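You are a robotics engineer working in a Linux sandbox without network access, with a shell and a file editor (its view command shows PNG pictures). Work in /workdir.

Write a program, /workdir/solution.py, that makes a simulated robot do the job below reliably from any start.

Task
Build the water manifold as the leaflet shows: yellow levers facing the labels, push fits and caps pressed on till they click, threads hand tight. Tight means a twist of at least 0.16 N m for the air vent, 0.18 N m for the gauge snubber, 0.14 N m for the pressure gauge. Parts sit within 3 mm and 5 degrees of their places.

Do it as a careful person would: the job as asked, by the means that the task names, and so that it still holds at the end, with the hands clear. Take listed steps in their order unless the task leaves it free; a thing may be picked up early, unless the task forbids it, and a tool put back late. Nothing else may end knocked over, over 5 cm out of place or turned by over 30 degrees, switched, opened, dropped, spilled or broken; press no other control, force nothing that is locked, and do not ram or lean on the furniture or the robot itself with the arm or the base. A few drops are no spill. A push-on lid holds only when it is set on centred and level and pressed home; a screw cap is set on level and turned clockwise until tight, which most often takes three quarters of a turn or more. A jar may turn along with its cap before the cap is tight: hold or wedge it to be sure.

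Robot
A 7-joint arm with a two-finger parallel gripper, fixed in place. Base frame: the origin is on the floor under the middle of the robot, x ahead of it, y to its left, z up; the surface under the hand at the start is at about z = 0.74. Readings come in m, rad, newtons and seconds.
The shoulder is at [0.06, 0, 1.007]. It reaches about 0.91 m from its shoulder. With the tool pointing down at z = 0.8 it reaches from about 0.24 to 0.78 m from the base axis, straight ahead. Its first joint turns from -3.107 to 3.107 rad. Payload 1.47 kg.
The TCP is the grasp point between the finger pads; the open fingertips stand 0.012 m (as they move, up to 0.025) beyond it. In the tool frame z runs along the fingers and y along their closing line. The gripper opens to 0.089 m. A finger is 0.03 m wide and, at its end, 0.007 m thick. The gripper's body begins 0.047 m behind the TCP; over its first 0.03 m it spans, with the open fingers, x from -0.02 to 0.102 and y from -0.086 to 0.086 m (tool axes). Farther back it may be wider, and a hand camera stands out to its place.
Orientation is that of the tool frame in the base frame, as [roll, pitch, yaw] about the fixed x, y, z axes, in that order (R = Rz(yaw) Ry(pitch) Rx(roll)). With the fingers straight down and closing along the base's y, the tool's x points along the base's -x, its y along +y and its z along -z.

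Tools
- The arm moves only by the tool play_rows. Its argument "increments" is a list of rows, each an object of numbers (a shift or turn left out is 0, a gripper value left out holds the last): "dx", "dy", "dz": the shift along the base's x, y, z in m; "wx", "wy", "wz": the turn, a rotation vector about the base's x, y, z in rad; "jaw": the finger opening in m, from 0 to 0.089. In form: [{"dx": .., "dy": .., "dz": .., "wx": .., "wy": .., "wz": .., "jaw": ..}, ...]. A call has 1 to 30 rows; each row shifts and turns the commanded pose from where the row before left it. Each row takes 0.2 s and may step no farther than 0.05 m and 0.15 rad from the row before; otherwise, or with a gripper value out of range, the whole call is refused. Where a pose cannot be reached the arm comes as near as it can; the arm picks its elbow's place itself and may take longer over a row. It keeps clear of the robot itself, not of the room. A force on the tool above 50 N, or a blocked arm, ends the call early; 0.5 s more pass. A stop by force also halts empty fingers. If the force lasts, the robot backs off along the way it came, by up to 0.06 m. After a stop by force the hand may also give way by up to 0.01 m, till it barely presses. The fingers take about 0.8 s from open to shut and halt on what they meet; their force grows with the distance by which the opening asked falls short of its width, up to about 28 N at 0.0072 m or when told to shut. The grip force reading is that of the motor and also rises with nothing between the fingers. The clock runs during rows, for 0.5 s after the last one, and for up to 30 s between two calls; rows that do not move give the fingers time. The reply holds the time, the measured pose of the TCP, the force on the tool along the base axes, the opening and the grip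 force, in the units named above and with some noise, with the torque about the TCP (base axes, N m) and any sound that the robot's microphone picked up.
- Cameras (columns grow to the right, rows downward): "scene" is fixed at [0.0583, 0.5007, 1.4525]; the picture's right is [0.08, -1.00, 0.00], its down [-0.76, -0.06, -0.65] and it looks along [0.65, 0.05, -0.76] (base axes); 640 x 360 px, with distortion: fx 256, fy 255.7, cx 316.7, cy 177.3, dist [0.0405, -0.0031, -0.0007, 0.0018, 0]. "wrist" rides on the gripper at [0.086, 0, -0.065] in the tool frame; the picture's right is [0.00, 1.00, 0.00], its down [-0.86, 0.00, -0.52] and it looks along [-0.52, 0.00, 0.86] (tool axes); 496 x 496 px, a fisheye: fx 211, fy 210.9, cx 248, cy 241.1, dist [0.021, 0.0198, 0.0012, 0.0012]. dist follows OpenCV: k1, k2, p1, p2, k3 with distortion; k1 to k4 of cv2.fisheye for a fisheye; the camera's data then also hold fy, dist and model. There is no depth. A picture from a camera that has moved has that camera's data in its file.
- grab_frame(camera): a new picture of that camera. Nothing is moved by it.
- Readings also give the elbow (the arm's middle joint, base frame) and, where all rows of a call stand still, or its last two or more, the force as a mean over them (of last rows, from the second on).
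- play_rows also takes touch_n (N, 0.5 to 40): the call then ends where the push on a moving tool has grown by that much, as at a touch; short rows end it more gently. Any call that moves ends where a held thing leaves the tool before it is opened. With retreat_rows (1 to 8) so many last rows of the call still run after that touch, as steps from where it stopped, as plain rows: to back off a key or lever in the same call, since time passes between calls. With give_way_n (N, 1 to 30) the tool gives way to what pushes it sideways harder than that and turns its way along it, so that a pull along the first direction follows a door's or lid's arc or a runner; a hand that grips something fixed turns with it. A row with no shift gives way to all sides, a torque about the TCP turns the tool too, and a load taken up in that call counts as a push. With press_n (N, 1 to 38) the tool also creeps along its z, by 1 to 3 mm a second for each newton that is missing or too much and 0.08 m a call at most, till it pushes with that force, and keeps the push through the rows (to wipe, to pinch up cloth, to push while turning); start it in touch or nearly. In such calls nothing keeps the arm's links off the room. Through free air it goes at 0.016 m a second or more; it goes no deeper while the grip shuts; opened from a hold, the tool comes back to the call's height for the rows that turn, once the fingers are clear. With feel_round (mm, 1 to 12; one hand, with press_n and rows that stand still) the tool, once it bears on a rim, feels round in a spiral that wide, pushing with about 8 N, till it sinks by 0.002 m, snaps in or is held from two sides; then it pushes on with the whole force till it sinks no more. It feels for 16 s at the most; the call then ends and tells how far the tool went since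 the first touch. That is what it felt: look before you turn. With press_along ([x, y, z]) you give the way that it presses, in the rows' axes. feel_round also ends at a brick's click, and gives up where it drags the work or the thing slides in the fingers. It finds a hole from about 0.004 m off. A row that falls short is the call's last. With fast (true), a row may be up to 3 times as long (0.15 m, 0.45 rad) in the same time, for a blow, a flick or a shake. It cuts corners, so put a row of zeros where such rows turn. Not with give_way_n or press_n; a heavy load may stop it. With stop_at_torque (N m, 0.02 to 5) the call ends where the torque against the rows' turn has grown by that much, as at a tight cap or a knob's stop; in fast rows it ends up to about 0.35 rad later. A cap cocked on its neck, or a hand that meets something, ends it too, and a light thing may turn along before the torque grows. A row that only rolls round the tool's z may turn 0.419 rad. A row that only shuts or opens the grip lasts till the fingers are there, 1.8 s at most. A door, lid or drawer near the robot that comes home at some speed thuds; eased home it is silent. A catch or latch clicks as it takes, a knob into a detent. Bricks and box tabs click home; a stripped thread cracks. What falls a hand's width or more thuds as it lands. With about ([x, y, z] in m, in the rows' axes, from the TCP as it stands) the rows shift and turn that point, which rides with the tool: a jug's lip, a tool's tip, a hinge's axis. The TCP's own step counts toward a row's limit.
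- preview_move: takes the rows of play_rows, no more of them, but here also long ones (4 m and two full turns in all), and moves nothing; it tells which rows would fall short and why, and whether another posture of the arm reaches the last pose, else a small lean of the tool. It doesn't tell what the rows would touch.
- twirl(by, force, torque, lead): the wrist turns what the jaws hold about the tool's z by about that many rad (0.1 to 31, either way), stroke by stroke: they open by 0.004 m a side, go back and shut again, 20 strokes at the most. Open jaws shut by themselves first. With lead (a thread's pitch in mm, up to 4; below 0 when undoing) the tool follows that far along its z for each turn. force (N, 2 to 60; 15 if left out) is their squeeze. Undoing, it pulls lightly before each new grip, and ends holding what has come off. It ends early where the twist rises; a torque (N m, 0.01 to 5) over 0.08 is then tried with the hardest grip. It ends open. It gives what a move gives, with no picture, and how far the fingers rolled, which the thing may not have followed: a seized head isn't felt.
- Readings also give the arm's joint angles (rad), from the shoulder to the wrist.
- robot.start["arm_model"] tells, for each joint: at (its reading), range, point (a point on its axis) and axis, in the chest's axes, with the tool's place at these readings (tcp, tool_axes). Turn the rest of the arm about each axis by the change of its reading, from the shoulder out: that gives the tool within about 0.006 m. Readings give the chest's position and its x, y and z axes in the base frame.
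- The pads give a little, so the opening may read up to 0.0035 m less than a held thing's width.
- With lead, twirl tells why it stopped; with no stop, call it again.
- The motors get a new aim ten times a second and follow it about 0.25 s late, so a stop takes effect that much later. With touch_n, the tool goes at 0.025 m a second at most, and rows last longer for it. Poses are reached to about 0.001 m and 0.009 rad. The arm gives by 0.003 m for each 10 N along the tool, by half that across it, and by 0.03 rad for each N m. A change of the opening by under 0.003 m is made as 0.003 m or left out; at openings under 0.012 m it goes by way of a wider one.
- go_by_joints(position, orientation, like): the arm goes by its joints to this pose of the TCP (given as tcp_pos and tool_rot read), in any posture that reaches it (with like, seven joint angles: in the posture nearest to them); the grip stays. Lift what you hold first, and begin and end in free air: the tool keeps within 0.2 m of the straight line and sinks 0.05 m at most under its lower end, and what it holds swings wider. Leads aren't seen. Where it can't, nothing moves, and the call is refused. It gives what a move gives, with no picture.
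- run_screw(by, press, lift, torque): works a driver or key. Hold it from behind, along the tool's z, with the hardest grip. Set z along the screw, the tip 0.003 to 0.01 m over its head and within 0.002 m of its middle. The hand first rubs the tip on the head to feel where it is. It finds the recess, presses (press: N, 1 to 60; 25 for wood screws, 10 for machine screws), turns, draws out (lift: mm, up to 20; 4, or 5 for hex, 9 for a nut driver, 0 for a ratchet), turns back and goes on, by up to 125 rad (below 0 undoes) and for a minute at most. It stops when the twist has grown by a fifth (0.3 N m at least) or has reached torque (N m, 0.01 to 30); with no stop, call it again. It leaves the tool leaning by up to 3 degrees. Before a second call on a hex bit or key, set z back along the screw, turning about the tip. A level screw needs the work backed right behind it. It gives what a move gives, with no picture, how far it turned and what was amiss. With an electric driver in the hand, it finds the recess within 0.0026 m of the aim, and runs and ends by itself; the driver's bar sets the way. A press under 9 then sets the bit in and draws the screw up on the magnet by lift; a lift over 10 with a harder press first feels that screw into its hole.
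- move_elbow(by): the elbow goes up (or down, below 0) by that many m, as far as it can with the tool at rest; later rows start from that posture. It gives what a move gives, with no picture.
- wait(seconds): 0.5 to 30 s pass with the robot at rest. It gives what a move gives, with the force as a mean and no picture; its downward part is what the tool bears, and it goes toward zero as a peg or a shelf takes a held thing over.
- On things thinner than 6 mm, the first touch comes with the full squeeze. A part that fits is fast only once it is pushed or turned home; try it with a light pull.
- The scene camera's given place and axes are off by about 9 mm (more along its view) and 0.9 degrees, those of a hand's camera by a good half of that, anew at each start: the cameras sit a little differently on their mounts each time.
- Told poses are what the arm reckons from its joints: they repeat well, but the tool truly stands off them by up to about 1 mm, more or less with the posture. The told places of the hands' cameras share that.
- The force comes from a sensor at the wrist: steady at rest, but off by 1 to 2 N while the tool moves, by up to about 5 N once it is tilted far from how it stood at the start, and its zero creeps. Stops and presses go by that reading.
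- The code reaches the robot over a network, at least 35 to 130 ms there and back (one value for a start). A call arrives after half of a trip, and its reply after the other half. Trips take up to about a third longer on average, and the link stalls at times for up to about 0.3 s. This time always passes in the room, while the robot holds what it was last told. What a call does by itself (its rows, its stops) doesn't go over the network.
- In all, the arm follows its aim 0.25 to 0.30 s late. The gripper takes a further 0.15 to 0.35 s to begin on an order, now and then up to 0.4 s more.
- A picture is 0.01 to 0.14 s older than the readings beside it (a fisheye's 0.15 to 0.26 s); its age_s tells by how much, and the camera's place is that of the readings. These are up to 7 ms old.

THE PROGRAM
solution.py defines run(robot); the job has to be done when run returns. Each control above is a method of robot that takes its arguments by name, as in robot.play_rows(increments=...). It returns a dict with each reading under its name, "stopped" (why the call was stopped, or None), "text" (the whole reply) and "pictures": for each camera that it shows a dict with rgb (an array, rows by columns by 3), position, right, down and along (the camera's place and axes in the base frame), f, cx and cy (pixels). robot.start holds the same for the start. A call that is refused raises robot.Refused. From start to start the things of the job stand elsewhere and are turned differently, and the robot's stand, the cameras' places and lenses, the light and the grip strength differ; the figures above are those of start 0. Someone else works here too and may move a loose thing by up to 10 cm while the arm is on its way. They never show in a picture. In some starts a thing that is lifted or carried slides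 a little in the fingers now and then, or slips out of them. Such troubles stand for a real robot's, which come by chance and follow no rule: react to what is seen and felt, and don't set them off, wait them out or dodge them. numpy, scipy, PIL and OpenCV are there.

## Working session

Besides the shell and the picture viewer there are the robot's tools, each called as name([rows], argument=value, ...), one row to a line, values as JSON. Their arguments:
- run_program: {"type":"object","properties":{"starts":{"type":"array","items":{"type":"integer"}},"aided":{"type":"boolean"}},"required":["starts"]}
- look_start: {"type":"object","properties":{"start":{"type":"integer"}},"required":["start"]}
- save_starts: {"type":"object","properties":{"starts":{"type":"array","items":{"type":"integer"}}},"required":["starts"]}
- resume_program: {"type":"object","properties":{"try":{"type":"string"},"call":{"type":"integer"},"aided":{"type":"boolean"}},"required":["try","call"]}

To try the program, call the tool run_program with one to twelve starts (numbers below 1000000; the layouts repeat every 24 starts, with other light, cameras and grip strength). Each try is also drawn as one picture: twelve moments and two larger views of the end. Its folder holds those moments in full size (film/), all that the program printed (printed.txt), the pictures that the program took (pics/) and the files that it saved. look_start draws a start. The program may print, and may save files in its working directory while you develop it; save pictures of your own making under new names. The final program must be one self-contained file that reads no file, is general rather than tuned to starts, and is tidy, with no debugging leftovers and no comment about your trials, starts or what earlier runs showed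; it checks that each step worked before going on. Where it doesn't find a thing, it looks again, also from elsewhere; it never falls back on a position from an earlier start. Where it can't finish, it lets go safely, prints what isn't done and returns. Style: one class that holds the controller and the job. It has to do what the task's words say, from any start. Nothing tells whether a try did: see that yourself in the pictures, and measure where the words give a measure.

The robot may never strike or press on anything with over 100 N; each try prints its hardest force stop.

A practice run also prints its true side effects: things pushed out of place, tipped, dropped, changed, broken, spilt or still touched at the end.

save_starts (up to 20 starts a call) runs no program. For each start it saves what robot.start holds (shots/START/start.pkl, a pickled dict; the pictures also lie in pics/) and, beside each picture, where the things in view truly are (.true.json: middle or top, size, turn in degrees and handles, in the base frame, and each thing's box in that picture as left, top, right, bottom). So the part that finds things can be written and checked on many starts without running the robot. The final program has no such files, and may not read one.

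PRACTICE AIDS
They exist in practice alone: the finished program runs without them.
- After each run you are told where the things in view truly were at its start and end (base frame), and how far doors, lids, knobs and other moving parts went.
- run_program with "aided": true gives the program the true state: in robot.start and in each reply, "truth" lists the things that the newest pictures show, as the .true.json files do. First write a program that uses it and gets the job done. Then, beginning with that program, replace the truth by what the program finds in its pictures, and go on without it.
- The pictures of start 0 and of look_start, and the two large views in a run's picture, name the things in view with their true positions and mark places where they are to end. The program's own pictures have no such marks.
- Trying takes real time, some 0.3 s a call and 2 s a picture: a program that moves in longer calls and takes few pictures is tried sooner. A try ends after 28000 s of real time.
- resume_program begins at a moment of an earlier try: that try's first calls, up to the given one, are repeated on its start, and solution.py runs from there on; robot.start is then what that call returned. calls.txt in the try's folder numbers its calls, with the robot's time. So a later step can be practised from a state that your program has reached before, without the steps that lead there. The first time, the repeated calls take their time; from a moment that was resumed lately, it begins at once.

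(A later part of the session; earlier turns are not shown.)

```bash
cd /workdir; cat src/g_stray.py src/h_plan.py src/h_stray.py
```

```text
    # ---- Finding parts that have fallen ----

    def known_posts(self):
        return np.vstack([self.fixtures, *map(posts_of, self.loose + self.fitted)])

    def changed_cells(self, layers):
        """The cells of the fine grid that look different from the first survey, by row and column."""
        change = np.linalg.norm((layers(self.tints_at, LEVEL) - self.chart.tints) / TINT_SPREAD, axis=2)
        changed = cv2.dilate((blur(np.minimum(change, 2), 2) > 0.8).astype(np.uint8), np.ones((7, 7)))
        return 2 * np.argwhere(changed[::2, ::2])

    def likely_poses(self, name, layers):
        """Where and how a round part may lie, by its outline and its skin as seen from above; a few of each sort."""
        def gathered(layer, points):
            x, y, z = np.round(points / [CELL / 2, CELL / 2, LEVEL]).astype(int).T
            return np.array([layer(level * LEVEL).take(flat + offset, 0, mode="clip")
                             for level, offset in zip(z, y * grid.shape[1] + x)])

        @functools.cache
        def tint_layer(tint, height):
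            return resemblance(layers(self.tints_at, height), tint).ravel()

        @functools.cache
        def slant_layer(height):
            return blur(np.dstack(layers(self.slants_at, height)), 0.8).reshape(-1, 2)

        grid, cells, above = self.bench_grid(CELL / 2), self.changed_cells(layers), Record(eye=UP)
        flat, places = cells @ [grid.shape[1], 1], grid[tuple(cells.T)]
        posts = self.known_posts()
        inside = np.linalg.norm(places[:, None, :2] - posts[:, :2], axis=2) < posts[:, 2] - 2 * MM
        floor = (inside * (posts[:, 3] - self.origin[2])).max(1)
        yaws = np.arange(0, 2 * np.pi, min(0.25, 7 * MM / KINDS[name].height))
        parts = []
        for sort in REST_POSES:
            poses = [resting(name, lift * MM * UP, turn(yaw) @ rotation([0, tilt * DEG, 0]))
                     for tilt, lift in sort for yaw in (yaws if tilt % 180 else [0.0])]
            scores = []
            for part in poses:
                points, tangents = (values[::4] for values in part_outline(part, above)[1:])
                x, y, _ = tangents.T
                edges = np.einsum("pck,kp->c", gathered(slant_layer, points), np.float32([y * y - x * x, -2 * x * y]))
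                bands = [gathered(functools.partial(tint_layer, tint), skin[::1 + len(skin) // 12]).mean(0)
                         for skin, tint in skin_seen(part, above.eye) if len(skin)]
                scores.append(np.maximum(edges / len(points), 0.02) * np.exp(np.log(bands).mean(0))
                              * (floor < middle_of(part)[2]))
            choice, best = np.argmax(scores, 0), np.max(scores, 0)
            for _ in range(4 if len(best) else 0):
                peak = best.argmax()
                part = poses[choice[peak]]
                parts.append(Record(name=name, pos=places[peak] + turn(self.yaw) @ part.pos, rot=turn(self.yaw) @ part.rot))
                best[np.linalg.norm(places - places[peak], axis=1) < 15 * MM] = 0
        return parts

    def skin_likeness(self, part, views):
        """How well the tints on a round part agree with its skin, from 0 to 1."""
        logs, weights = [-9.0], [1e-6]
        for band in zip(*(skin_seen(part, view.eye) for view in views)):
            matches = [resemblance(self.tints_in(view, points), tint) for view, (points, tint) in zip(views, band)]
            if len(matches := np.concatenate(matches)):
                logs.append(np.log(matches.mean()))
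                weights.append(min(len(matches), 12 * len(views)))
        return np.exp(np.average(logs, weights=weights))

    def tints_in(self, view, points):
        """The tints of those of some points that a view shows."""
        if not len(points):
            return np.zeros((0, 3))
        pixels = project(view, points[None])
        return sample(view.tones, pixels)[sample(view.mask, pixels) > 0.99] - self.wood

    def wrong_way_round(self, cap, views):
        """Whether a cap's dark bore shows at the end that is taken for its top, or not at its foot."""
        kind, votes = KINDS[cap.name], 0.0
        for view, (height, side) in itertools.product(views, ((0.0, -1), (kind.height, 1))):
            facing = side * cap.rot[:, 2] @ unit(view.eye - cap.pos)
            rim, bore = (self.tints_in(view, cap.pos + circle(share * kind.rim[0], height)[0] @ cap.rot.T)[:, 0]
                         for share in (0.8, 0.3))
            if facing > 0.3 and len(rim) and len(bore):
                votes += side * facing * np.clip(np.median(rim) - np.median(bore) - 0.2, -0.2, 0.4)
        return votes > 0

    def rate(self, part, views, strength):
        """Put a cap the right way round, and note how sure a pose is; lying parts show weaker edges."""
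        if "cap" in part.name and self.wrong_way_round(part, views):
            part = flipped(part)
        part.sureness = strength * self.skin_likeness(part, views) * (1 + 0.6 * np.hypot(*part.rot[:2, 2]) ** 2)
        return part

    def settle_pose(self, guess, views):
        """The pose near a guess that best fits the views: at rest on the bench, unless another is clearly better."""
        part, axis, kind = Record(**vars(guess)), guess.rot[:, 2], KINDS[guess.name]
        side = unit(np.cross(UP, axis) + 1e-6 * part.rot[:, 0])
        shifts, angle = 4 * MM * np.array([side, np.cross(side, UP), UP]), min(0.25, 7 * MM / kind.height)
        part = self.rate(part, views, self.adjust(part, views, shifts[:2], [angle * UP] * int(abs(axis[2]) < 0.999)))
        free = Record(**vars(part))
        for share in (1.0, 0.5):
            self.adjust(free, views, share * shifts[1:], [share * 12 * DEG * side])
            strength = self.adjust(free, views, share * shifts[:2], [share * angle * np.cross(axis, side)])
        free.pos[2] += max(0.0, self.origin[2] - lowest(free))
        free = self.rate(free, views, 0.8 * strength)
        at_rest = lowest(part) < self.origin[2] + kind.foot * axis[2] + MM and abs(axis[2]) * np.hypot(*axis[:2]) < 0.01
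        return part if at_rest and part.sureness > free.sureness else free

    def in_the_clear(self, part):
        """Whether a part's axis keeps out of all that is known to be on the bench."""
        axis = part.pos + np.linspace(0.1, 0.9, 12)[:, None] * KINDS[part.name].height * part.rot[:, 2]
        if KINDS[part.name].foot and self.stands(part):
            return all(np.linalg.norm(part.pos - other.pos) > 0.015 for other in self.loose)
        return lift_needed(axis, self.known_posts(), -MM) < 0

    def foreign(self, part):
        """Whether the first survey showed the same where a part seems to be, though no part stood there."""
        if gap_between(posts_of(part), self.chart.parts) < 0:
            return False
        before = self.settle_pose(part, self.nearest(self.chart.views, part))
        return before.sureness > 0.6 * part.sureness

    def stands(self, part):
        """Whether a part stands upright on the bench or in its rack."""
        return part.rot[2, 2] > 0.999 and abs(part.pos[2] - self.origin[2] - KINDS[part.name].foot) < MM

    def missing(self, name):
        return len(self.open_seats(name)) - sum(part.name == name for part in self.loose)

    def find_strays(self, views, guesses, layers):
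        """Look for the missing round parts in any pose, and make sure of each from close by."""
        guesses = guesses + [guess for name in SKINS if self.missing(name) for guess in self.likely_poses(name, layers)]
        guesses = [self.settle_pose(guess, self.nearest(views, guess)) for guess in guesses]
        guesses, misses = sorted(guesses, key=lambda guess: -guess.sureness), 0
        while misses < 4:
            guesses = [guess for guess in guesses
                       if self.missing(guess.name) and guess.sureness > SURE / 2 and self.in_the_clear(guess)]
            if not guesses:
                break
            best, middle = guesses[0], middle_of(guesses[0])
            near = np.array([np.linalg.norm(middle_of(guess) - middle) < 0.02 for guess in guesses])
            rivals, guesses = (list(itertools.compress(guesses, chosen)) for chosen in (near, ~near))
            if self.foreign(best):
                continue
            close = self.look_round(middle) + self.nearest(views, best, 3)
            part = max((self.settle_pose(rival, close) for rival in [flipped(best), *rivals[:6]]),
                       key=lambda rival: rival.sureness)
            if part.sureness > SURE:
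                self.face(part, close)
                self.loose.append(part)
            else:
                misses += 1

    # ---- Planning ----

    def seated(self, seat, rise=0.0):
        """A part as it stands when it is home, or some way above that."""
        return Record(name=seat.name, pos=self.on_bench([seat.along, 0, seat.home + rise]), rot=turn(self.yaw))

    def has_room(self, pos, rot, gap, posts):
        """Whether the empty hand reaches a pose and can come down to it between some posts."""
        return (self.postures(pos + [[0, 0, 0], [0, 0, 0.03]], np.array([rot, rot]))[1].all()
                and clearance((pos + hand_points(0.0, gap) @ rot.T)[None], posts)[0] > TIGHT * MM)

    def room(self, part, posts, grip, headings):
        """For each heading, the millimetres of room round the hand that holds a part; below zero if out of reach."""
        width, rots = grip.width, hand(headings, grip.lean)
        tcp = tcp_at(part, grip, rots)
        kind, reach = KINDS[part.name], np.linalg.norm(posts[:, :2] - part.pos[:2], axis=1) + posts[:, 2]
        posts = posts[(reach > kind.width / 2 + MM) | (posts[:, 3] > part.pos[2] + kind.height + 0.03)]
        if part.name == "valve" and not grip.flat:
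            posts = np.vstack([posts, posts_of(part)[-3:]])
        room = np.full(len(headings), -1.0)
        free = np.flatnonzero((abs(np.sin(headings - heading_of(part.rot))) < 0.01) | (not grip.flat))
        room[free] = clearance(tcp[free, None] + hand_points(width, width + SLACK) @ rots[free].transpose(0, 2, 1), posts)
        free = np.flatnonzero(room > 0)
        if len(free):
            room[free[~self.in_reach(tcp[free], rots[free])]] = -1
        return room / MM

    def within_grasp(self, part, posts, room=TIGHT):
        return any(self.room(part, posts, grip, heading_of(part.rot) + HEADINGS).max() >= room
                   for grip in KINDS[part.name].grips)

    def plan(self, part, goal, posts, sweep=False):
        """The cheapest way to take a part to a goal, or None; with sweep there must be room to screw it on."""
        headings, goal_headings, best = heading_of(part.rot) + HEADINGS, heading_of(goal.rot) + HEADINGS, None
        askew, goal_askew = (abs(wrap(angles - self.polar(thing.pos)[1]))
                             for angles, thing in ((headings, part), (goal_headings, goal)))
        for grip in KINDS[part.name].grips:
            if best and best.cost < grip.cost + 1:
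                break
            if grip.flat and goal.pos[2] > self.origin[2] + 0.02:
                continue
            pick_cost = room_cost(self.room(part, posts, grip, headings)) + 0.5 * askew + grip.cost
            if np.isinf(pick_cost.min()):
                continue
            goal_room = self.room(goal, posts, grip, goal_headings)
            for strides, stride_cost in ((16, 0.0), (12, 1.0), (8, 3.0), (5, 6.0)) if sweep else ((0, 0.0),):
                goal_cost = room_cost(np.min([np.roll(goal_room, k) for k in range(strides + 1)], 0))
                costs = pick_cost[:, None] + goal_cost + np.roll(goal_askew, strides // 2) + stride_cost
                if part.name in ("valve", "label bar"):
                    costs[~np.eye(len(HEADINGS), dtype=bool)] = np.inf
                i, j = np.unravel_index(costs.argmin(), costs.shape)
                if costs[i, j] < (best.cost if best else np.inf):
                    best = Record(part=part, grip=grip, heading=headings[i], pos=goal.pos, cost=costs[i, j],
                                  rot=turn(goal_headings[j] - headings[i]) @ part.rot, stroke=strides * HEADINGS[1])
        return best

    def plan_fit(self, part, seat, posts):
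        if seat.name != "label bar":
            return self.plan(part, self.seated(seat), posts, sweep=seat.twist > 0)
        goal, grip, ways = self.seated(seat), KINDS[seat.name].grips[0], []
        sides, rolls = np.array([0, np.pi]), np.arange(0, 11) * DEG
        for side, room in zip(sides, self.room(part, posts, grip, heading_of(part.rot) + sides)):
            rots = rotation(np.outer(rolls, goal.rot[:, 0])) @ hand(self.yaw + side, grip.lean)
            high, low = (rolls[self.postures(tcp_at(goal, grip, rots) + rise * UP, rots)[1]]
                         for rise in (seat.entry - seat.home + 0.012, 0.01))
            if room >= TIGHT and len(high) and len(low):
                high, low = (rotation(angles[0] * goal.rot[:, 0]) @ goal.rot for angles in (high, low))
                ways.append(Record(part=part, grip=grip, heading=heading_of(part.rot) + side, pos=goal.pos,
                                   rot=high, low_rot=low, cost=np.arccos(high[2, 2]) / DEG + 20 / room))
        return min(ways, key=lambda way: way.cost, default=None)

    def free_spots(self, part):
        """Places on the bench with much room round them and in easy reach, the best first."""
        grid = self.bench_grid(CELL)[::4, ::4][self.chart.inland[::4, ::4] > 0.035]
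        posts = self.obstacles(part)
        length = np.linspace(-0.11, 0.11, 9) if part.name == "label bar" else [0.0]
        gaps = np.min([np.linalg.norm(grid[:, None, :2] + along * turn(self.yaw)[:2, 0] - posts[:, :2], axis=2)
                       for along in length], 0) - posts[:, 2] - KINDS[part.name].width / 2
        room = (gaps - 0.4 * np.maximum(posts[:, 3] - self.origin[2] - 0.04, 0)).min(1)
        along, across, _ = ((grid - self.origin) @ turn(self.yaw)).T
        score = (np.minimum(room, 0.04) - 0.2 * np.maximum(abs(self.polar(grid)[0] - 0.52) - 0.08, 0)
                 - 0.3 * np.maximum(across + 0.13, 0) - 0.02 * np.linalg.norm(grid - part.pos, axis=1))
        score[(gaps.min(1) < 0.008) | (abs(along) + max(length) > 0.3)] = -1
        score[np.linalg.norm(grid - part.pos, axis=1) < 0.02] = -1
        spots = []
        while len(spots) < 8 and score.max() > -1:
            spots.append(grid[score.argmax()])
            score[np.linalg.norm(grid - spots[-1], axis=1) < 0.03] = -1
        return spots

    def plan_aside(self, part):
        """A way to move a part to a free spot from which it can be fitted later, or None."""
        posts, seat = self.obstacles(part), self.open_seats(part.name)[0]
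        if self.within_grasp(part, posts):
            for pos, yaw in itertools.product(self.free_spots(part), (0, 60, -60) if part.name == "valve" else (0,)):
                spot = Record(name=part.name, pos=pos, rot=turn(self.yaw + yaw * DEG))
                way = self.plan(part, spot, posts)
                if way and self.plan_fit(spot, seat, self.obstacles_at(seat, part)):
                    return way
        return None

    def plan_down(self):
        """A free spot on which to stand the part in the hand."""
        part, grip, posts = self.held.part, self.held.grip, self.obstacles()
        for pos, yaw in itertools.product(self.free_spots(part), np.array([0, 60, -60, 120, -120, 180]) * DEG):
            spot = Record(name=part.name, pos=pos, rot=turn(self.yaw + yaw))
            if self.room(spot, posts, grip, hand_heading(spot.rot @ self.held.twist.T)[None])[0] > TIGHT:
                return spot
        raise Trouble(f"there is no room to put the {part.name} down")

    def open_seats(self, name):
        return [seat for seat in SEATS[len(self.fitted):] if seat.name == name]

    def obstacles_at(self, seat, part):
        """The posts that will stand when it is a seat's turn, leaving out the part meant for it."""
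        coming = SEATS[len(self.fitted):SEATS.index(seat)]
        used = [other for other in self.loose if any(other.name == earlier.name for earlier in coming)]
        return np.vstack([self.obstacles(part, *used), *(posts_of(self.seated(earlier)) for earlier in coming)])

    def next_move(self, seat):
        """The way to fit a part on the seat, or else to move one aside first; and whether it is the former."""
        for part in self.loose:
            if not self.within_grasp(part, self.obstacles_at(self.open_seats(part.name)[-1], part), TIGHT + 1):
                way = part.name == seat.name and self.plan_fit(part, seat, self.obstacles(part))
                if way:
                    return way, True
                if way := self.plan_aside(part):
                    return way, False
        parts = [part for part in self.loose if part.name == seat.name]
        ways = [way for part in parts if (way := self.plan_fit(part, seat, self.obstacles(part)))]
        if ways:
            return min(ways, key=lambda way: way.cost), True
        for part in parts:
            if way := self.plan_aside(part):
                return way, False
        for count, part in itertools.product((1, 2, 3), parts):
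            near = [other for other in self.loose if other is not part and "riser" not in other.name
                    and gap_between(posts_of(other), posts_of(part)) < 0.09]
            for group in itertools.combinations(near, count):
                if self.within_grasp(part, self.obstacles(part, *group)):
                    for other in group:
                        if way := self.plan_aside(other):
                            return way, False
        raise Trouble(f"there is no {seat.name} within grasp")

    # ---- Planning for parts that have fallen ----

    def pinches(self, part, tilt, posts):
        """Ways to pinch a round part however it lies, so that it can be set down at a tilt; the cheapest first."""
        kind, axis, ways = KINDS[part.name], part.rot[:, 2], []
        low, high = max(kind.drums, key=lambda drum: drum[0] * (drum[2] - drum[1]))[1:] - kind.height / 2
        shakiness = 0.2 if tilt else kind.height / kind.drums[0, 0] / 3
        spare = 26 * MM if kind.foot and not tilt else 2 * MM
        bearings = HEADINGS[::2] if abs(axis[2]) > 0.98 else np.arctan2(axis[1], axis[0]) + HEADINGS[::12]
        for heading, lean in itertools.product(bearings, PINCH_LEANS):
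            tool = hand(heading, lean)
            twist = tool.T @ part.rot
            shape = (part_points(part.name) - kind.height / 2 * UP) @ twist.T
            width, aside = round(np.ptp(shape[:, 1]), 3), (shape[:, 1].max() + shape[:, 1].min()) / 2
            slant, endwise = np.arctan2(twist[0, 2], -twist[2, 2]), abs(twist[1, 2]) > 0.97
            end_lean = lean if endwise else min(wrap(slant + tilt * np.array([-DEG, DEG])), key=lambda a: abs(a - 0.2))
            if width > 0.07 or abs(twist[1, 2]) > 0.21 and not (endwise and tilt == 90) or not -0.7 < end_lean < 1.2:
                continue
            stations = np.zeros(1) if endwise else np.arange(low + MM, high, MM)
            x, _, z = np.moveaxis(PINCH_PLACES[:, None] + stations[:, None] * twist[:, 2], -1, 0)
            margin = 6 * MM if endwise else 2 * MM
            covered = (abs(x) < 15 * MM - margin) & (z < fingertip(width) - margin) & (z > -10 * MM)
            overlap = covered.sum(1) * (15 if endwise else 1) + 1e-6
            fingers, up = hand_points(width, width + SLACK), hand(0.0, end_lean)[2]
            drop = np.maximum(spare + (shape @ up).min() + PINCH_PLACES @ up - (fingers @ up).min(), 0)
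            costs = (40 / overlap + shakiness * drop / MM + abs(covered @ stations) / overlap / 0.02
                     + sum(max(angle - 0.8, -0.45 - angle, 0) for angle in (lean, end_lean)) / 0.15
                     + 3 * (part.name == "valve") * abs(2 * twist[1, 1] * twist[1, 0]))
            places = middle_of(part) - (PINCH_PLACES - [0, aside, 0]) @ tool.T
            costs[(places[:, 2] + (fingers @ tool[2]).min() < self.origin[2] + 2 * MM)
                  | (PINCH_PLACES[:, 2] + shape[:, 2].min() < -0.04)] = np.inf
            best = np.argsort(costs)[:24 if len(bearings) > 4 else 80]
            best = best[costs[best] < MOST_COST]
            if len(best):
                costs = costs[best] + room_cost(clearance(places[best, None] + fingers @ tool.T, posts) / MM)
                grip = Record(width=width, least=width if endwise else min(width, kind.width), pinch=True,
                              centre=kind.height / 2 * UP + aside * twist[1])
                tcp = places[best[costs.argmin()]]
                ways.append(Record(part=part, grip=grip, tcp=tcp, tool=tool, offset=(part.pos - tcp) @ tool, twist=twist,
                                   end_lean=end_lean, cost=costs.min() + 0.5 * abs(wrap(heading - self.polar(tcp)[1]))))
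        ways = sorted((way for way in ways if way.cost < MOST_COST), key=lambda way: way.cost)
        reached = ways and self.in_reach(np.array([way.tcp for way in ways]), np.array([way.tool for way in ways]))
        return list(itertools.compress(ways, reached))

    def endings(self, way, lean, spots, posts):
        """The way, ended by setting its part down at one of some spots with the hand at a lean; the cheapest first."""
        kind, width, headings = KINDS[way.part.name], way.grip.width, self.yaw + HEADINGS[::2]
        tools, fingers = hand(headings, lean), hand_points(width, width + SLACK)
        shape, ways = way.offset + part_points(way.part.name) @ way.twist.T, []
        for rank, spot in enumerate(spots):
            tcps = spot - tools @ (way.offset + way.twist[:, 2] * kind.height / 2)
            tcps[:, 2] = spot[2] + max(-(shape @ tools[0, 2]).min(), 2 * MM - (fingers @ tools[0, 2]).min())
            room = clearance(tcps[:, None] + fingers @ tools.transpose(0, 2, 1), posts)
            if spot[2] < self.origin[2] + MM:
                room = np.minimum(room, clearance(tcps[:, None] + shape @ tools.transpose(0, 2, 1), posts) - 6 * MM)
            costs = room_cost(room / MM) + 0.5 * abs(wrap(headings - self.polar(spot)[1])) + 0.3 * rank
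            for k in np.flatnonzero(np.isfinite(costs) & self.in_reach(tcps, tools)):
                ways.append(Record(**vars(way) | {"pos": tcps[k] + tools[k] @ way.offset, "rot": tools[k] @ way.twist,
                                                  "cost": way.cost + costs[k]}))
        return sorted(ways, key=lambda way: way.cost)

    def plan_turn(self, part, tilt, spots, posts):
        """Ways to take a round part to a spot and leave it there at a tilt; the cheapest first."""
        ways = []
        for way in self.pinches(part, tilt, posts)[:8]:
            if not ways or way.cost < ways[0].cost:
                ways = sorted(ways + self.endings(way, way.end_lean, spots, posts), key=lambda way: way.cost)
        return ways

    def plan_rescue(self, part, posts):
        """A way to stand a part on a free spot, or a riser on its seat; else to lay it where that can be done."""
        spots = goals = self.free_spots(part)
        direct = True
        if KINDS[part.name].foot:
            goals = [self.seated(self.open_seats(part.name)[0]).pos]
            direct = abs(part.rot[2, 2]) < 0.03 and lowest(part) < self.origin[2] + 2 * MM
        ways = self.plan_turn(part, 0, goals, posts)[:1] if direct else []
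        if ways and ways[0].cost < MOST_COST / 2:
            return ways[0]
        for way in self.plan_turn(part, 90, spots, posts)[:40:2]:
            lying = Record(name=part.name, pos=way.pos, rot=way.rot)
            lying = resting(part.name, np.r_[middle_of(lying)[:2], self.origin[2]], lying.rot)
            for following in self.plan_turn(lying, 0, goals[:3], posts)[:1]:
                if not ways or following.cost + 5 < ways[0].cost:
                    return way
        return next(iter(ways or part.rot[2, 2] < -0.9 and self.plan_turn(part, 180, spots, posts) or []), None)
```

```bash
cd /workdir; cat devlog.py devdrop.py ed.py build.sh tv.py; cat t45.py t46.py t52.py | cut -c1-220
```

```text
# ======== development only ========
import pickle as _pk, time as _tm, traceback as _tb
_F = open('trace.txt', 'w', buffering=1); _PICS = []; _N = [0]
np.set_printoptions(suppress=True, linewidth=250, precision=1)
_SKIP = ('t','mean force','stops so far','tcp_pos','tool_rot','ft_force','wrist_torque','finger_gap','gripper_force','joint angles','elbow','chest position','chest axes',"joints allow a turn about the tool's z of")
def _B(s, p): return (p - s.origin) @ turn(s.yaw) * 1e3
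def _L(s, *a): print('%d %.0f' % (_N[0], s.reply['t']), *a, file=_F)
def _P(s, p): return '%s %s yaw %.1f tilt %.1f' % (p.name, _B(s, p.pos), wrap(heading_of(p.rot) - s.yaw) / DEG, np.arccos(min(1, p.rot[2, 2])) / DEG)
class _Rb:
    def __init__(s, robot): s.r = robot; s.start = robot.start; s.Refused = robot.Refused; s.f = None
    def __getattr__(s, n):
        def call(**k):
            r = getattr(s.r, n)(**k); _N[0] += 1; f = s.f
            if n == 'grab_frame':
                p = dict(r['pictures'][k['camera']]); p['rgb'] = cv2.imencode('.png', p['rgb'])[1]
                with open('pics.pkl', 'ab') as o: _pk.dump(dict(n=_N[0], pic=p, truth=r.get('truth'), reply={a: b for a, b in f.reply.items() if a != 'truth'}, held=f.held, mount=f.mount, origin=f.origin, yaw=f.yaw, wood=f.wood), o)
                if f.held and r.get('truth'):
                    q = f.in_hand(); mid = q.pos + q.rot @ [0, -.0045 * (q.name == 'valve'), KINDS[q.name].height / 2]
                    t = min(r['truth'], key=lambda t: np.linalg.norm(np.array(t.get('centre', [9, 9, 9])) - mid))
                    if np.linalg.norm(t['centre'] - mid) < .03: _L(f, 'TRUE', t['name'], 'off', (t['centre'] - mid) @ turn(hand_heading(f.rot)) * 1e3, 'yaw %.1f' % (wrap(t['yaw'] * DEG - heading_of(q.rot)) / DEG), 'tilt', t['tilt'])
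            elif r.get('truth') and False: pass
            if n == 'grab_frame' and r.get('truth') and not f.held:
                f.levers = {int(round((_B(f, t['centre'])[0] + 103) / 50)): round(wrap(t['yaw'] * DEG - f.yaw) / DEG) for t in r['truth'] if 'valve' in t['name'] and abs(_B(f, t['centre'])[1]) < 8 and abs(_B(f, t['centre'])[0]) < 120}
            if n == 'grab_frame': pass
            elif n != 'wait' or 'heard' in r['text']:
                t = np.array(r['tcp_pos']); R = Rotation.from_euler('xyz', r['tool_rot']).as_matrix()
                ex = [l[:260] for l in r['text'].split('\n') if l.split(':')[0] not in _SKIP]
                print('    %d %.1f' % (_N[0], r['t']), len(k.get('increments', ())), {a: b for a, b in k.items() if a not in ('increments', 'position', 'orientation', 'like')} or '',
                      ('foot %s' % _B(f, t + R @ f.held.offset)) if f.held else 'tcp %s' % _B(f, t), 'e', (t - f.pos - sum(np.array([w.get(a, 0) for a in ('dx', 'dy', 'dz')]) for w in k.get('increments', ()))) * 1e3, 'F', r['ft_force'] - f.tare, 'T', r['wrist_torque'][2], 'g %.1f' % (r['finger_gap'] * 1e3), 'j3 %.1f' % r['joint angles'][2], ex or '', file=_F)
            return r
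        return call
def _wrap(name, before=None, after=None):
    raw = Fitter.__dict__[name]; fn = getattr(Fitter, name)
    def w(s, *a, **k):
        st = before(s, *a) if before else None
        try: r = fn(s, *a, **k)
        except Trouble as e:
            if not hasattr(e, 'told'): e.told = 1; _L(s, 'TROUBLE in', name, e)
            raise
        if after: after(s, r, st, *a)
        return r
    setattr(Fitter, name, w)
def _hold(s): p = s.in_hand(); return p.pos.copy(), p.rot.copy()
def _hold2(s, r, st):
    p = s.in_hand(); R = s.measured()[1]; w = rotation_vector(p.rot @ st[1].T); m = p.rot[:, 2] - st[1][:, 2]; d = p.pos - st[0]; fw = np.cross(UP, R[:, 1])
    _L(s, 'HOLD', p.name, 'str %s foot fw %.1f up %.1f tilt %.1f yaw %.1f' % (r and round(r, 2), d @ fw * 1e3, d[2] * 1e3, w @ R[:, 1] / DEG, w[2] / DEG))
def _stock(s, r, st, *a):
    _L(s, 'STOCK', len(s.loose), 'origin', (s.origin * 1e3), 'yaw %.2f' % (s.yaw / DEG), 'mount', s.mount * 1e3)
    for p in s.loose: _L(s, '  ', _P(s, p), '%.2f' % p.sureness)
def _loc(s, r, st, p, v, span):
    if len(v) <= 3: _L(s, 'LOCATE', p.name, '%.2f' % r, _B(s, p.pos) - _B(s, st))
_wrap('check_hold', _hold, _hold2)
_wrap('enter', lambda s, *a: _N[0], lambda s, r, st, mouth, *a: _L(s, 'ENTERED calls', _N[0] - st, (s.in_hand().pos - mouth) @ turn(hand_heading(s.rot)) * 1e3))
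_wrap('take_stock', None, _stock)
_wrap('locate', lambda s, p, *a: p.pos.copy(), _loc)
_wrap('next_move', None, lambda s, r, st, seat: _L(s, 'MOVE', 'fit' if r[1] else 'aside', _P(s, r[0].part), '>', _B(s, r[0].pos), 'lean %.0f h %.0f ahead %.0f flat %d head %.0f cost %.1f' % (r[0].grip.lean / DEG, r[0].grip.height * 1e3, r[0].grip.ahead * 1e3, r[0].grip.flat, wrap(r[0].heading - s.yaw - np.pi / 2) / DEG, r[0].cost)))
_wrap('see_seat', None, lambda s, r, st, seat: _L(s, 'INSPECT', r and (_P(s, r), 'rise %.1f' % ((r.pos[2] - s.origin[2] - seat.home) * 1e3), '%.2f' % r.sureness), 'clicked', s.clicked, sorted(getattr(s, 'levers', {}).items()) if seat.name == 'valve' else ''))
_wrap('screw_on', None, lambda s, r, st, *a: _L(s, 'SCREWED', r))
for _n in ('pick', 'press', 'press_from_above', 'put_down', 'recover', 'slide_on', 'install', 'fit', 'take_hold', 'straighten', 'look_round', 'square_lever', 'finish'):
    if _n in Fitter.__dict__: _wrap(_n, lambda s, *a, n=_n: n in ('install', 'fit', 'square_lever', 'finish') or _L(s, n))
def run(robot):
    rb = _Rb(robot); f = rb.f = Fitter(rb); t0 = _tm.time()
    try: f.run()
    except Exception: print(_tb.format_exc()[-700:]); _F.write(_tb.format_exc())
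    print('real %.0f s' % (_tm.time() - t0))


def run(robot):
    rb = _Rb(robot); f = rb.f = Fitter(rb); rng = np.random.default_rng(int(abs(robot.start['tcp_pos'][1]) * 1e4))
    f.take_stock([f.find_manifold()]); f.fixtures = np.vstack([f.manifold_posts(), f.rack_posts()]); f.map_clutter()
    for k in (4, 15, 9, 0, 3, 7, 18, 12, 2, 1, 16, 14):
        seat = SEATS[k]
        try:
            ways = [w for p in f.loose if p.name == seat.name and (w := f.plan_fit(p, seat, f.obstacles(p)))]
            if not ways: continue
            way = ways[rng.integers(len(ways))]; f.pick(way)
            poses = f.route(*f.tool_for(f.on_bench([seat.along, 0, seat.entry + .03]), way.rot), 0.0)
            m = 1 + rng.integers(len(poses)); f.play(poses[:m]); _L(f, 'DROP', m, len(poses), _P(f, f.in_hand())); f.let_go(); f.shift(0.05 * UP)
        except Trouble as e:
            _L(f, 'skip', e); f.held = None; f.play([WIDE]); f.shift(0.08 * UP)
    _L(f, 'SURVEY')
    for aside, turned in ((0.0, 0), (0.04, -35)):
        for x, y, z, heading, lean in SURVEY[::-1 if turned else 1]: f.look_from(x + aside, y + aside, z, heading + turned * np.sign(heading or 1), lean)
    f.look_from(0, -0.16, 0.34, 0)
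def sub(f,a,b,n=1):
    f='/workdir/'+(f if '.' in f else 'src/'+f+'.py')
    s=open(f).read(); assert s.count(a)>=1,(f,a); open(f,'w').write(s.replace(a,b) if n==0 else s.replace(a,b,n))
def method(f,name,new):
    import re
    f='/workdir/src/'+f+'.py'; s=open(f).read()
    m=re.search(r'(    @\w+\n)?    def '+name+r'\(.*?\n(?=\n    (def |@|# )|\n\n|\Z)',s,re.S); assert m,name
    s=s[:m.start()]+new.strip('\n')+'\n'+s[m.end():] if new else s[:m.start()]+s[m.end()+1:]
    open(f,'w').write(s)
cd /workdir; cat src/*.py > solution.py; [ "$1" = final ] || cat devlog.py >> solution.py; python3 -m py_compile solution.py; wc -l solution.py
# trace view: python3 tv.py run from to   (call numbers); without numbers only the headline lines
import sys,re
L=open(f'/workdir/runs/{sys.argv[1]}/trace.txt').read().split('\n')
for l in L:
    if not l.strip() or not l.split()[0].isdigit(): 
        if l.strip() and "tb" in sys.argv: print(l[:200])
        continue
    n=int(l.split()[0])
    if re.match(r'\d+ \d+    ',l) and 'stock' not in sys.argv: continue
    if len(sys.argv)>3 and sys.argv[2].isdigit():
        if not int(sys.argv[2])<=n<=int(sys.argv[3]): continue
    elif l.startswith('    ') or len(l.split())==3: continue
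    l=re.sub(r"stopped in row (\d+): the force on the tool changed.*?['\"](?=[],])",r"TOUCH\1",l)
    l=re.sub(r"stopped in row (\d+): the torque.*?['\"](?=[],])",r"TORQ\1",l)
    l=l.replace("{'stop_at_torque': ",'{sat ').replace("'touch_n': ",'tn ').replace(", 'press_along': [0, 0, -1]",'')
    print(re.sub(r'\s+',' ',l).replace('[ ','[')[:300])
# cases of fallen parts: state + views
from seeds import *
CASES={k:('023_start%d'%k,None) for k in SEEDS}
CASES.update({97:('024_start97',(178,269,2)),98:('024_start98',(344,433,7)),99:('024_start99',(67,158,0)),100:('024_start100',(214,258,3))})
SEEDS.update({97:[('air vent',-195,120,90,150,0)],98:[('valve',-78,-82,90,180,0)],99:[('gauge snubber',198,-218,90,165,0)],100:[('vent cap',-89,-72,90,0,0)]})
def views_of(k):
    run,w=CASES[k]; A=pics(run)
    L=A[-31:-1] if not w else [r for r in A if w[0]<=r['n']<=w[1]]
    V=[state(r,L[-1])[1] for r in L]
    return A,L,V[:15],V[15:]
def case(k):
    A,L,V,V2=views_of(k); f=blank(); vars(f).update(pickle.load(open('cal/e%d.pkl'%k,'rb'))); return f,V,V2
if __name__=='__main__':
  for k,(run,w) in CASES.items():
    A,L,V,V2=views_of(k); f,_=state(L[-1]); V0=[state(r,L[-1])[1] for r in A[:16]]; f.fitted=[]; f.clutter=np.zeros((0,4)); f.map_bench(V0)
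    f.loose=f.find_parts(V0,{n:q.count for n,q in KINDS.items()}); f.fixtures=np.vstack([f.manifold_posts(),f.rack_posts()]); f.map_clutter(); old=f.loose
    f.fitted=[f.seated(s) for s in SEATS[:w[2] if w else 0]]
    new=f.find_parts(V,{n:len(f.open_seats(n)) for n in KINDS})
    f.loose=[p for p in new if p.name=='label bar' or min(np.linalg.norm(p.pos-q.pos) for q in old if q.name==p.name)<.005]
    f.reply=A[0]['reply']; f.held=None; pickle.dump(vars(f),open('cal/e%d.pkl'%k,'wb')); print(k,len(old),len(new),len(f.loose),end='; ')
from t45 import *
for k in map(int,sys.argv[1:]):
    f,V,V2=case(k); t0=time.time(); layers=f.layers_of(V); n0=len(f.loose)
    new=f.find_parts(V,{n:len(f.open_seats(n)) for n in KINDS},layers)
    new=[p for p in new if all(np.linalg.norm(p.pos-q.pos)>.002 for q in f.loose)]
    looks=[]
    def lr(m): looks.append(m); return f.nearest(V2 or V,Record(pos=m),4)
    f.look_round=lr; f.find_strays(V,new,layers); S=list(SEEDS[k]); out=[]
    for p in f.loose[n0:]:
        s=[s for s in S if s[0]==p.name and np.linalg.norm((middle_of(p)-f.origin)@turn(f.yaw)[:,:2]*1e3-s[1:3])<12]
        if s: S.remove(s[0])
        out.append(p.name[-9:]+' '+desc(f,p)+(' (t%d h%d)'%s[0][3:5] if s else ' NEW'))
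    print(k,'%.0fs looks %d'%(time.time()-t0,len(looks)),'missing',{n:f.missing(n) for n in KINDS if f.missing(n)},'unfound seeds',S); print('   '+'\n   '.join(' | '.join(out[i:i+3]) for i in range(0,len(out),3)),flush=T
    pickle.dump(vars(f)|{'look_round':0},open('cal/f%s.pkl'%k,'wb'))
from t45 import *
def say(f,w):
    if not w: return 'NONE'
    g=(w.pos-f.origin)@turn(f.yaw)*1e3; m=w.offset+w.twist[:,2]*KINDS[w.part.name].height/2
    return 'tilt %3.0f lean %3.0f>%3.0f w%2.0f m(%3.0f,%3.0f) at (%4.0f,%4.0f,%3.0f) c%.1f'%(np.arccos(np.clip(w.rot[2,2],-1,1))/DEG,np.arcsin(w.tool[2,0])/DEG,w.end_lean/DEG,w.grip.width*1e3,m[0]*1e3,m[2]*1e3,*g,w.cost)
def load_case(k):
    f=Fitter(Record(start=pickle.load(open('shots/0/start.pkl','rb')) if k<0 else START)); d=pickle.load(open('cal/f%s.pkl'%k,'rb')); d.pop('look_round'); d.pop('shoulder'); vars(f).update(d); return f
START=pickle.load(open(sorted(glob.glob('shots/*/start.pkl'))[0],'rb'))
if __name__=='__main__':
  for k in map(int,sys.argv[1:]):
    f=load_case(k)
    for p in list(f.loose):
        if p.name=='label bar' or f.stands(p) or ((middle_of(p)-f.origin)@turn(f.yaw))[0]>.35: continue
        t0=time.time(); w=f.plan_rescue(p,f.obstacles(p)); print(k,p.name[-8:],desc(f,p)[:-6],'=>',say(f,w),'%.0fs'%(time.time()-t0),flush=True)
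```

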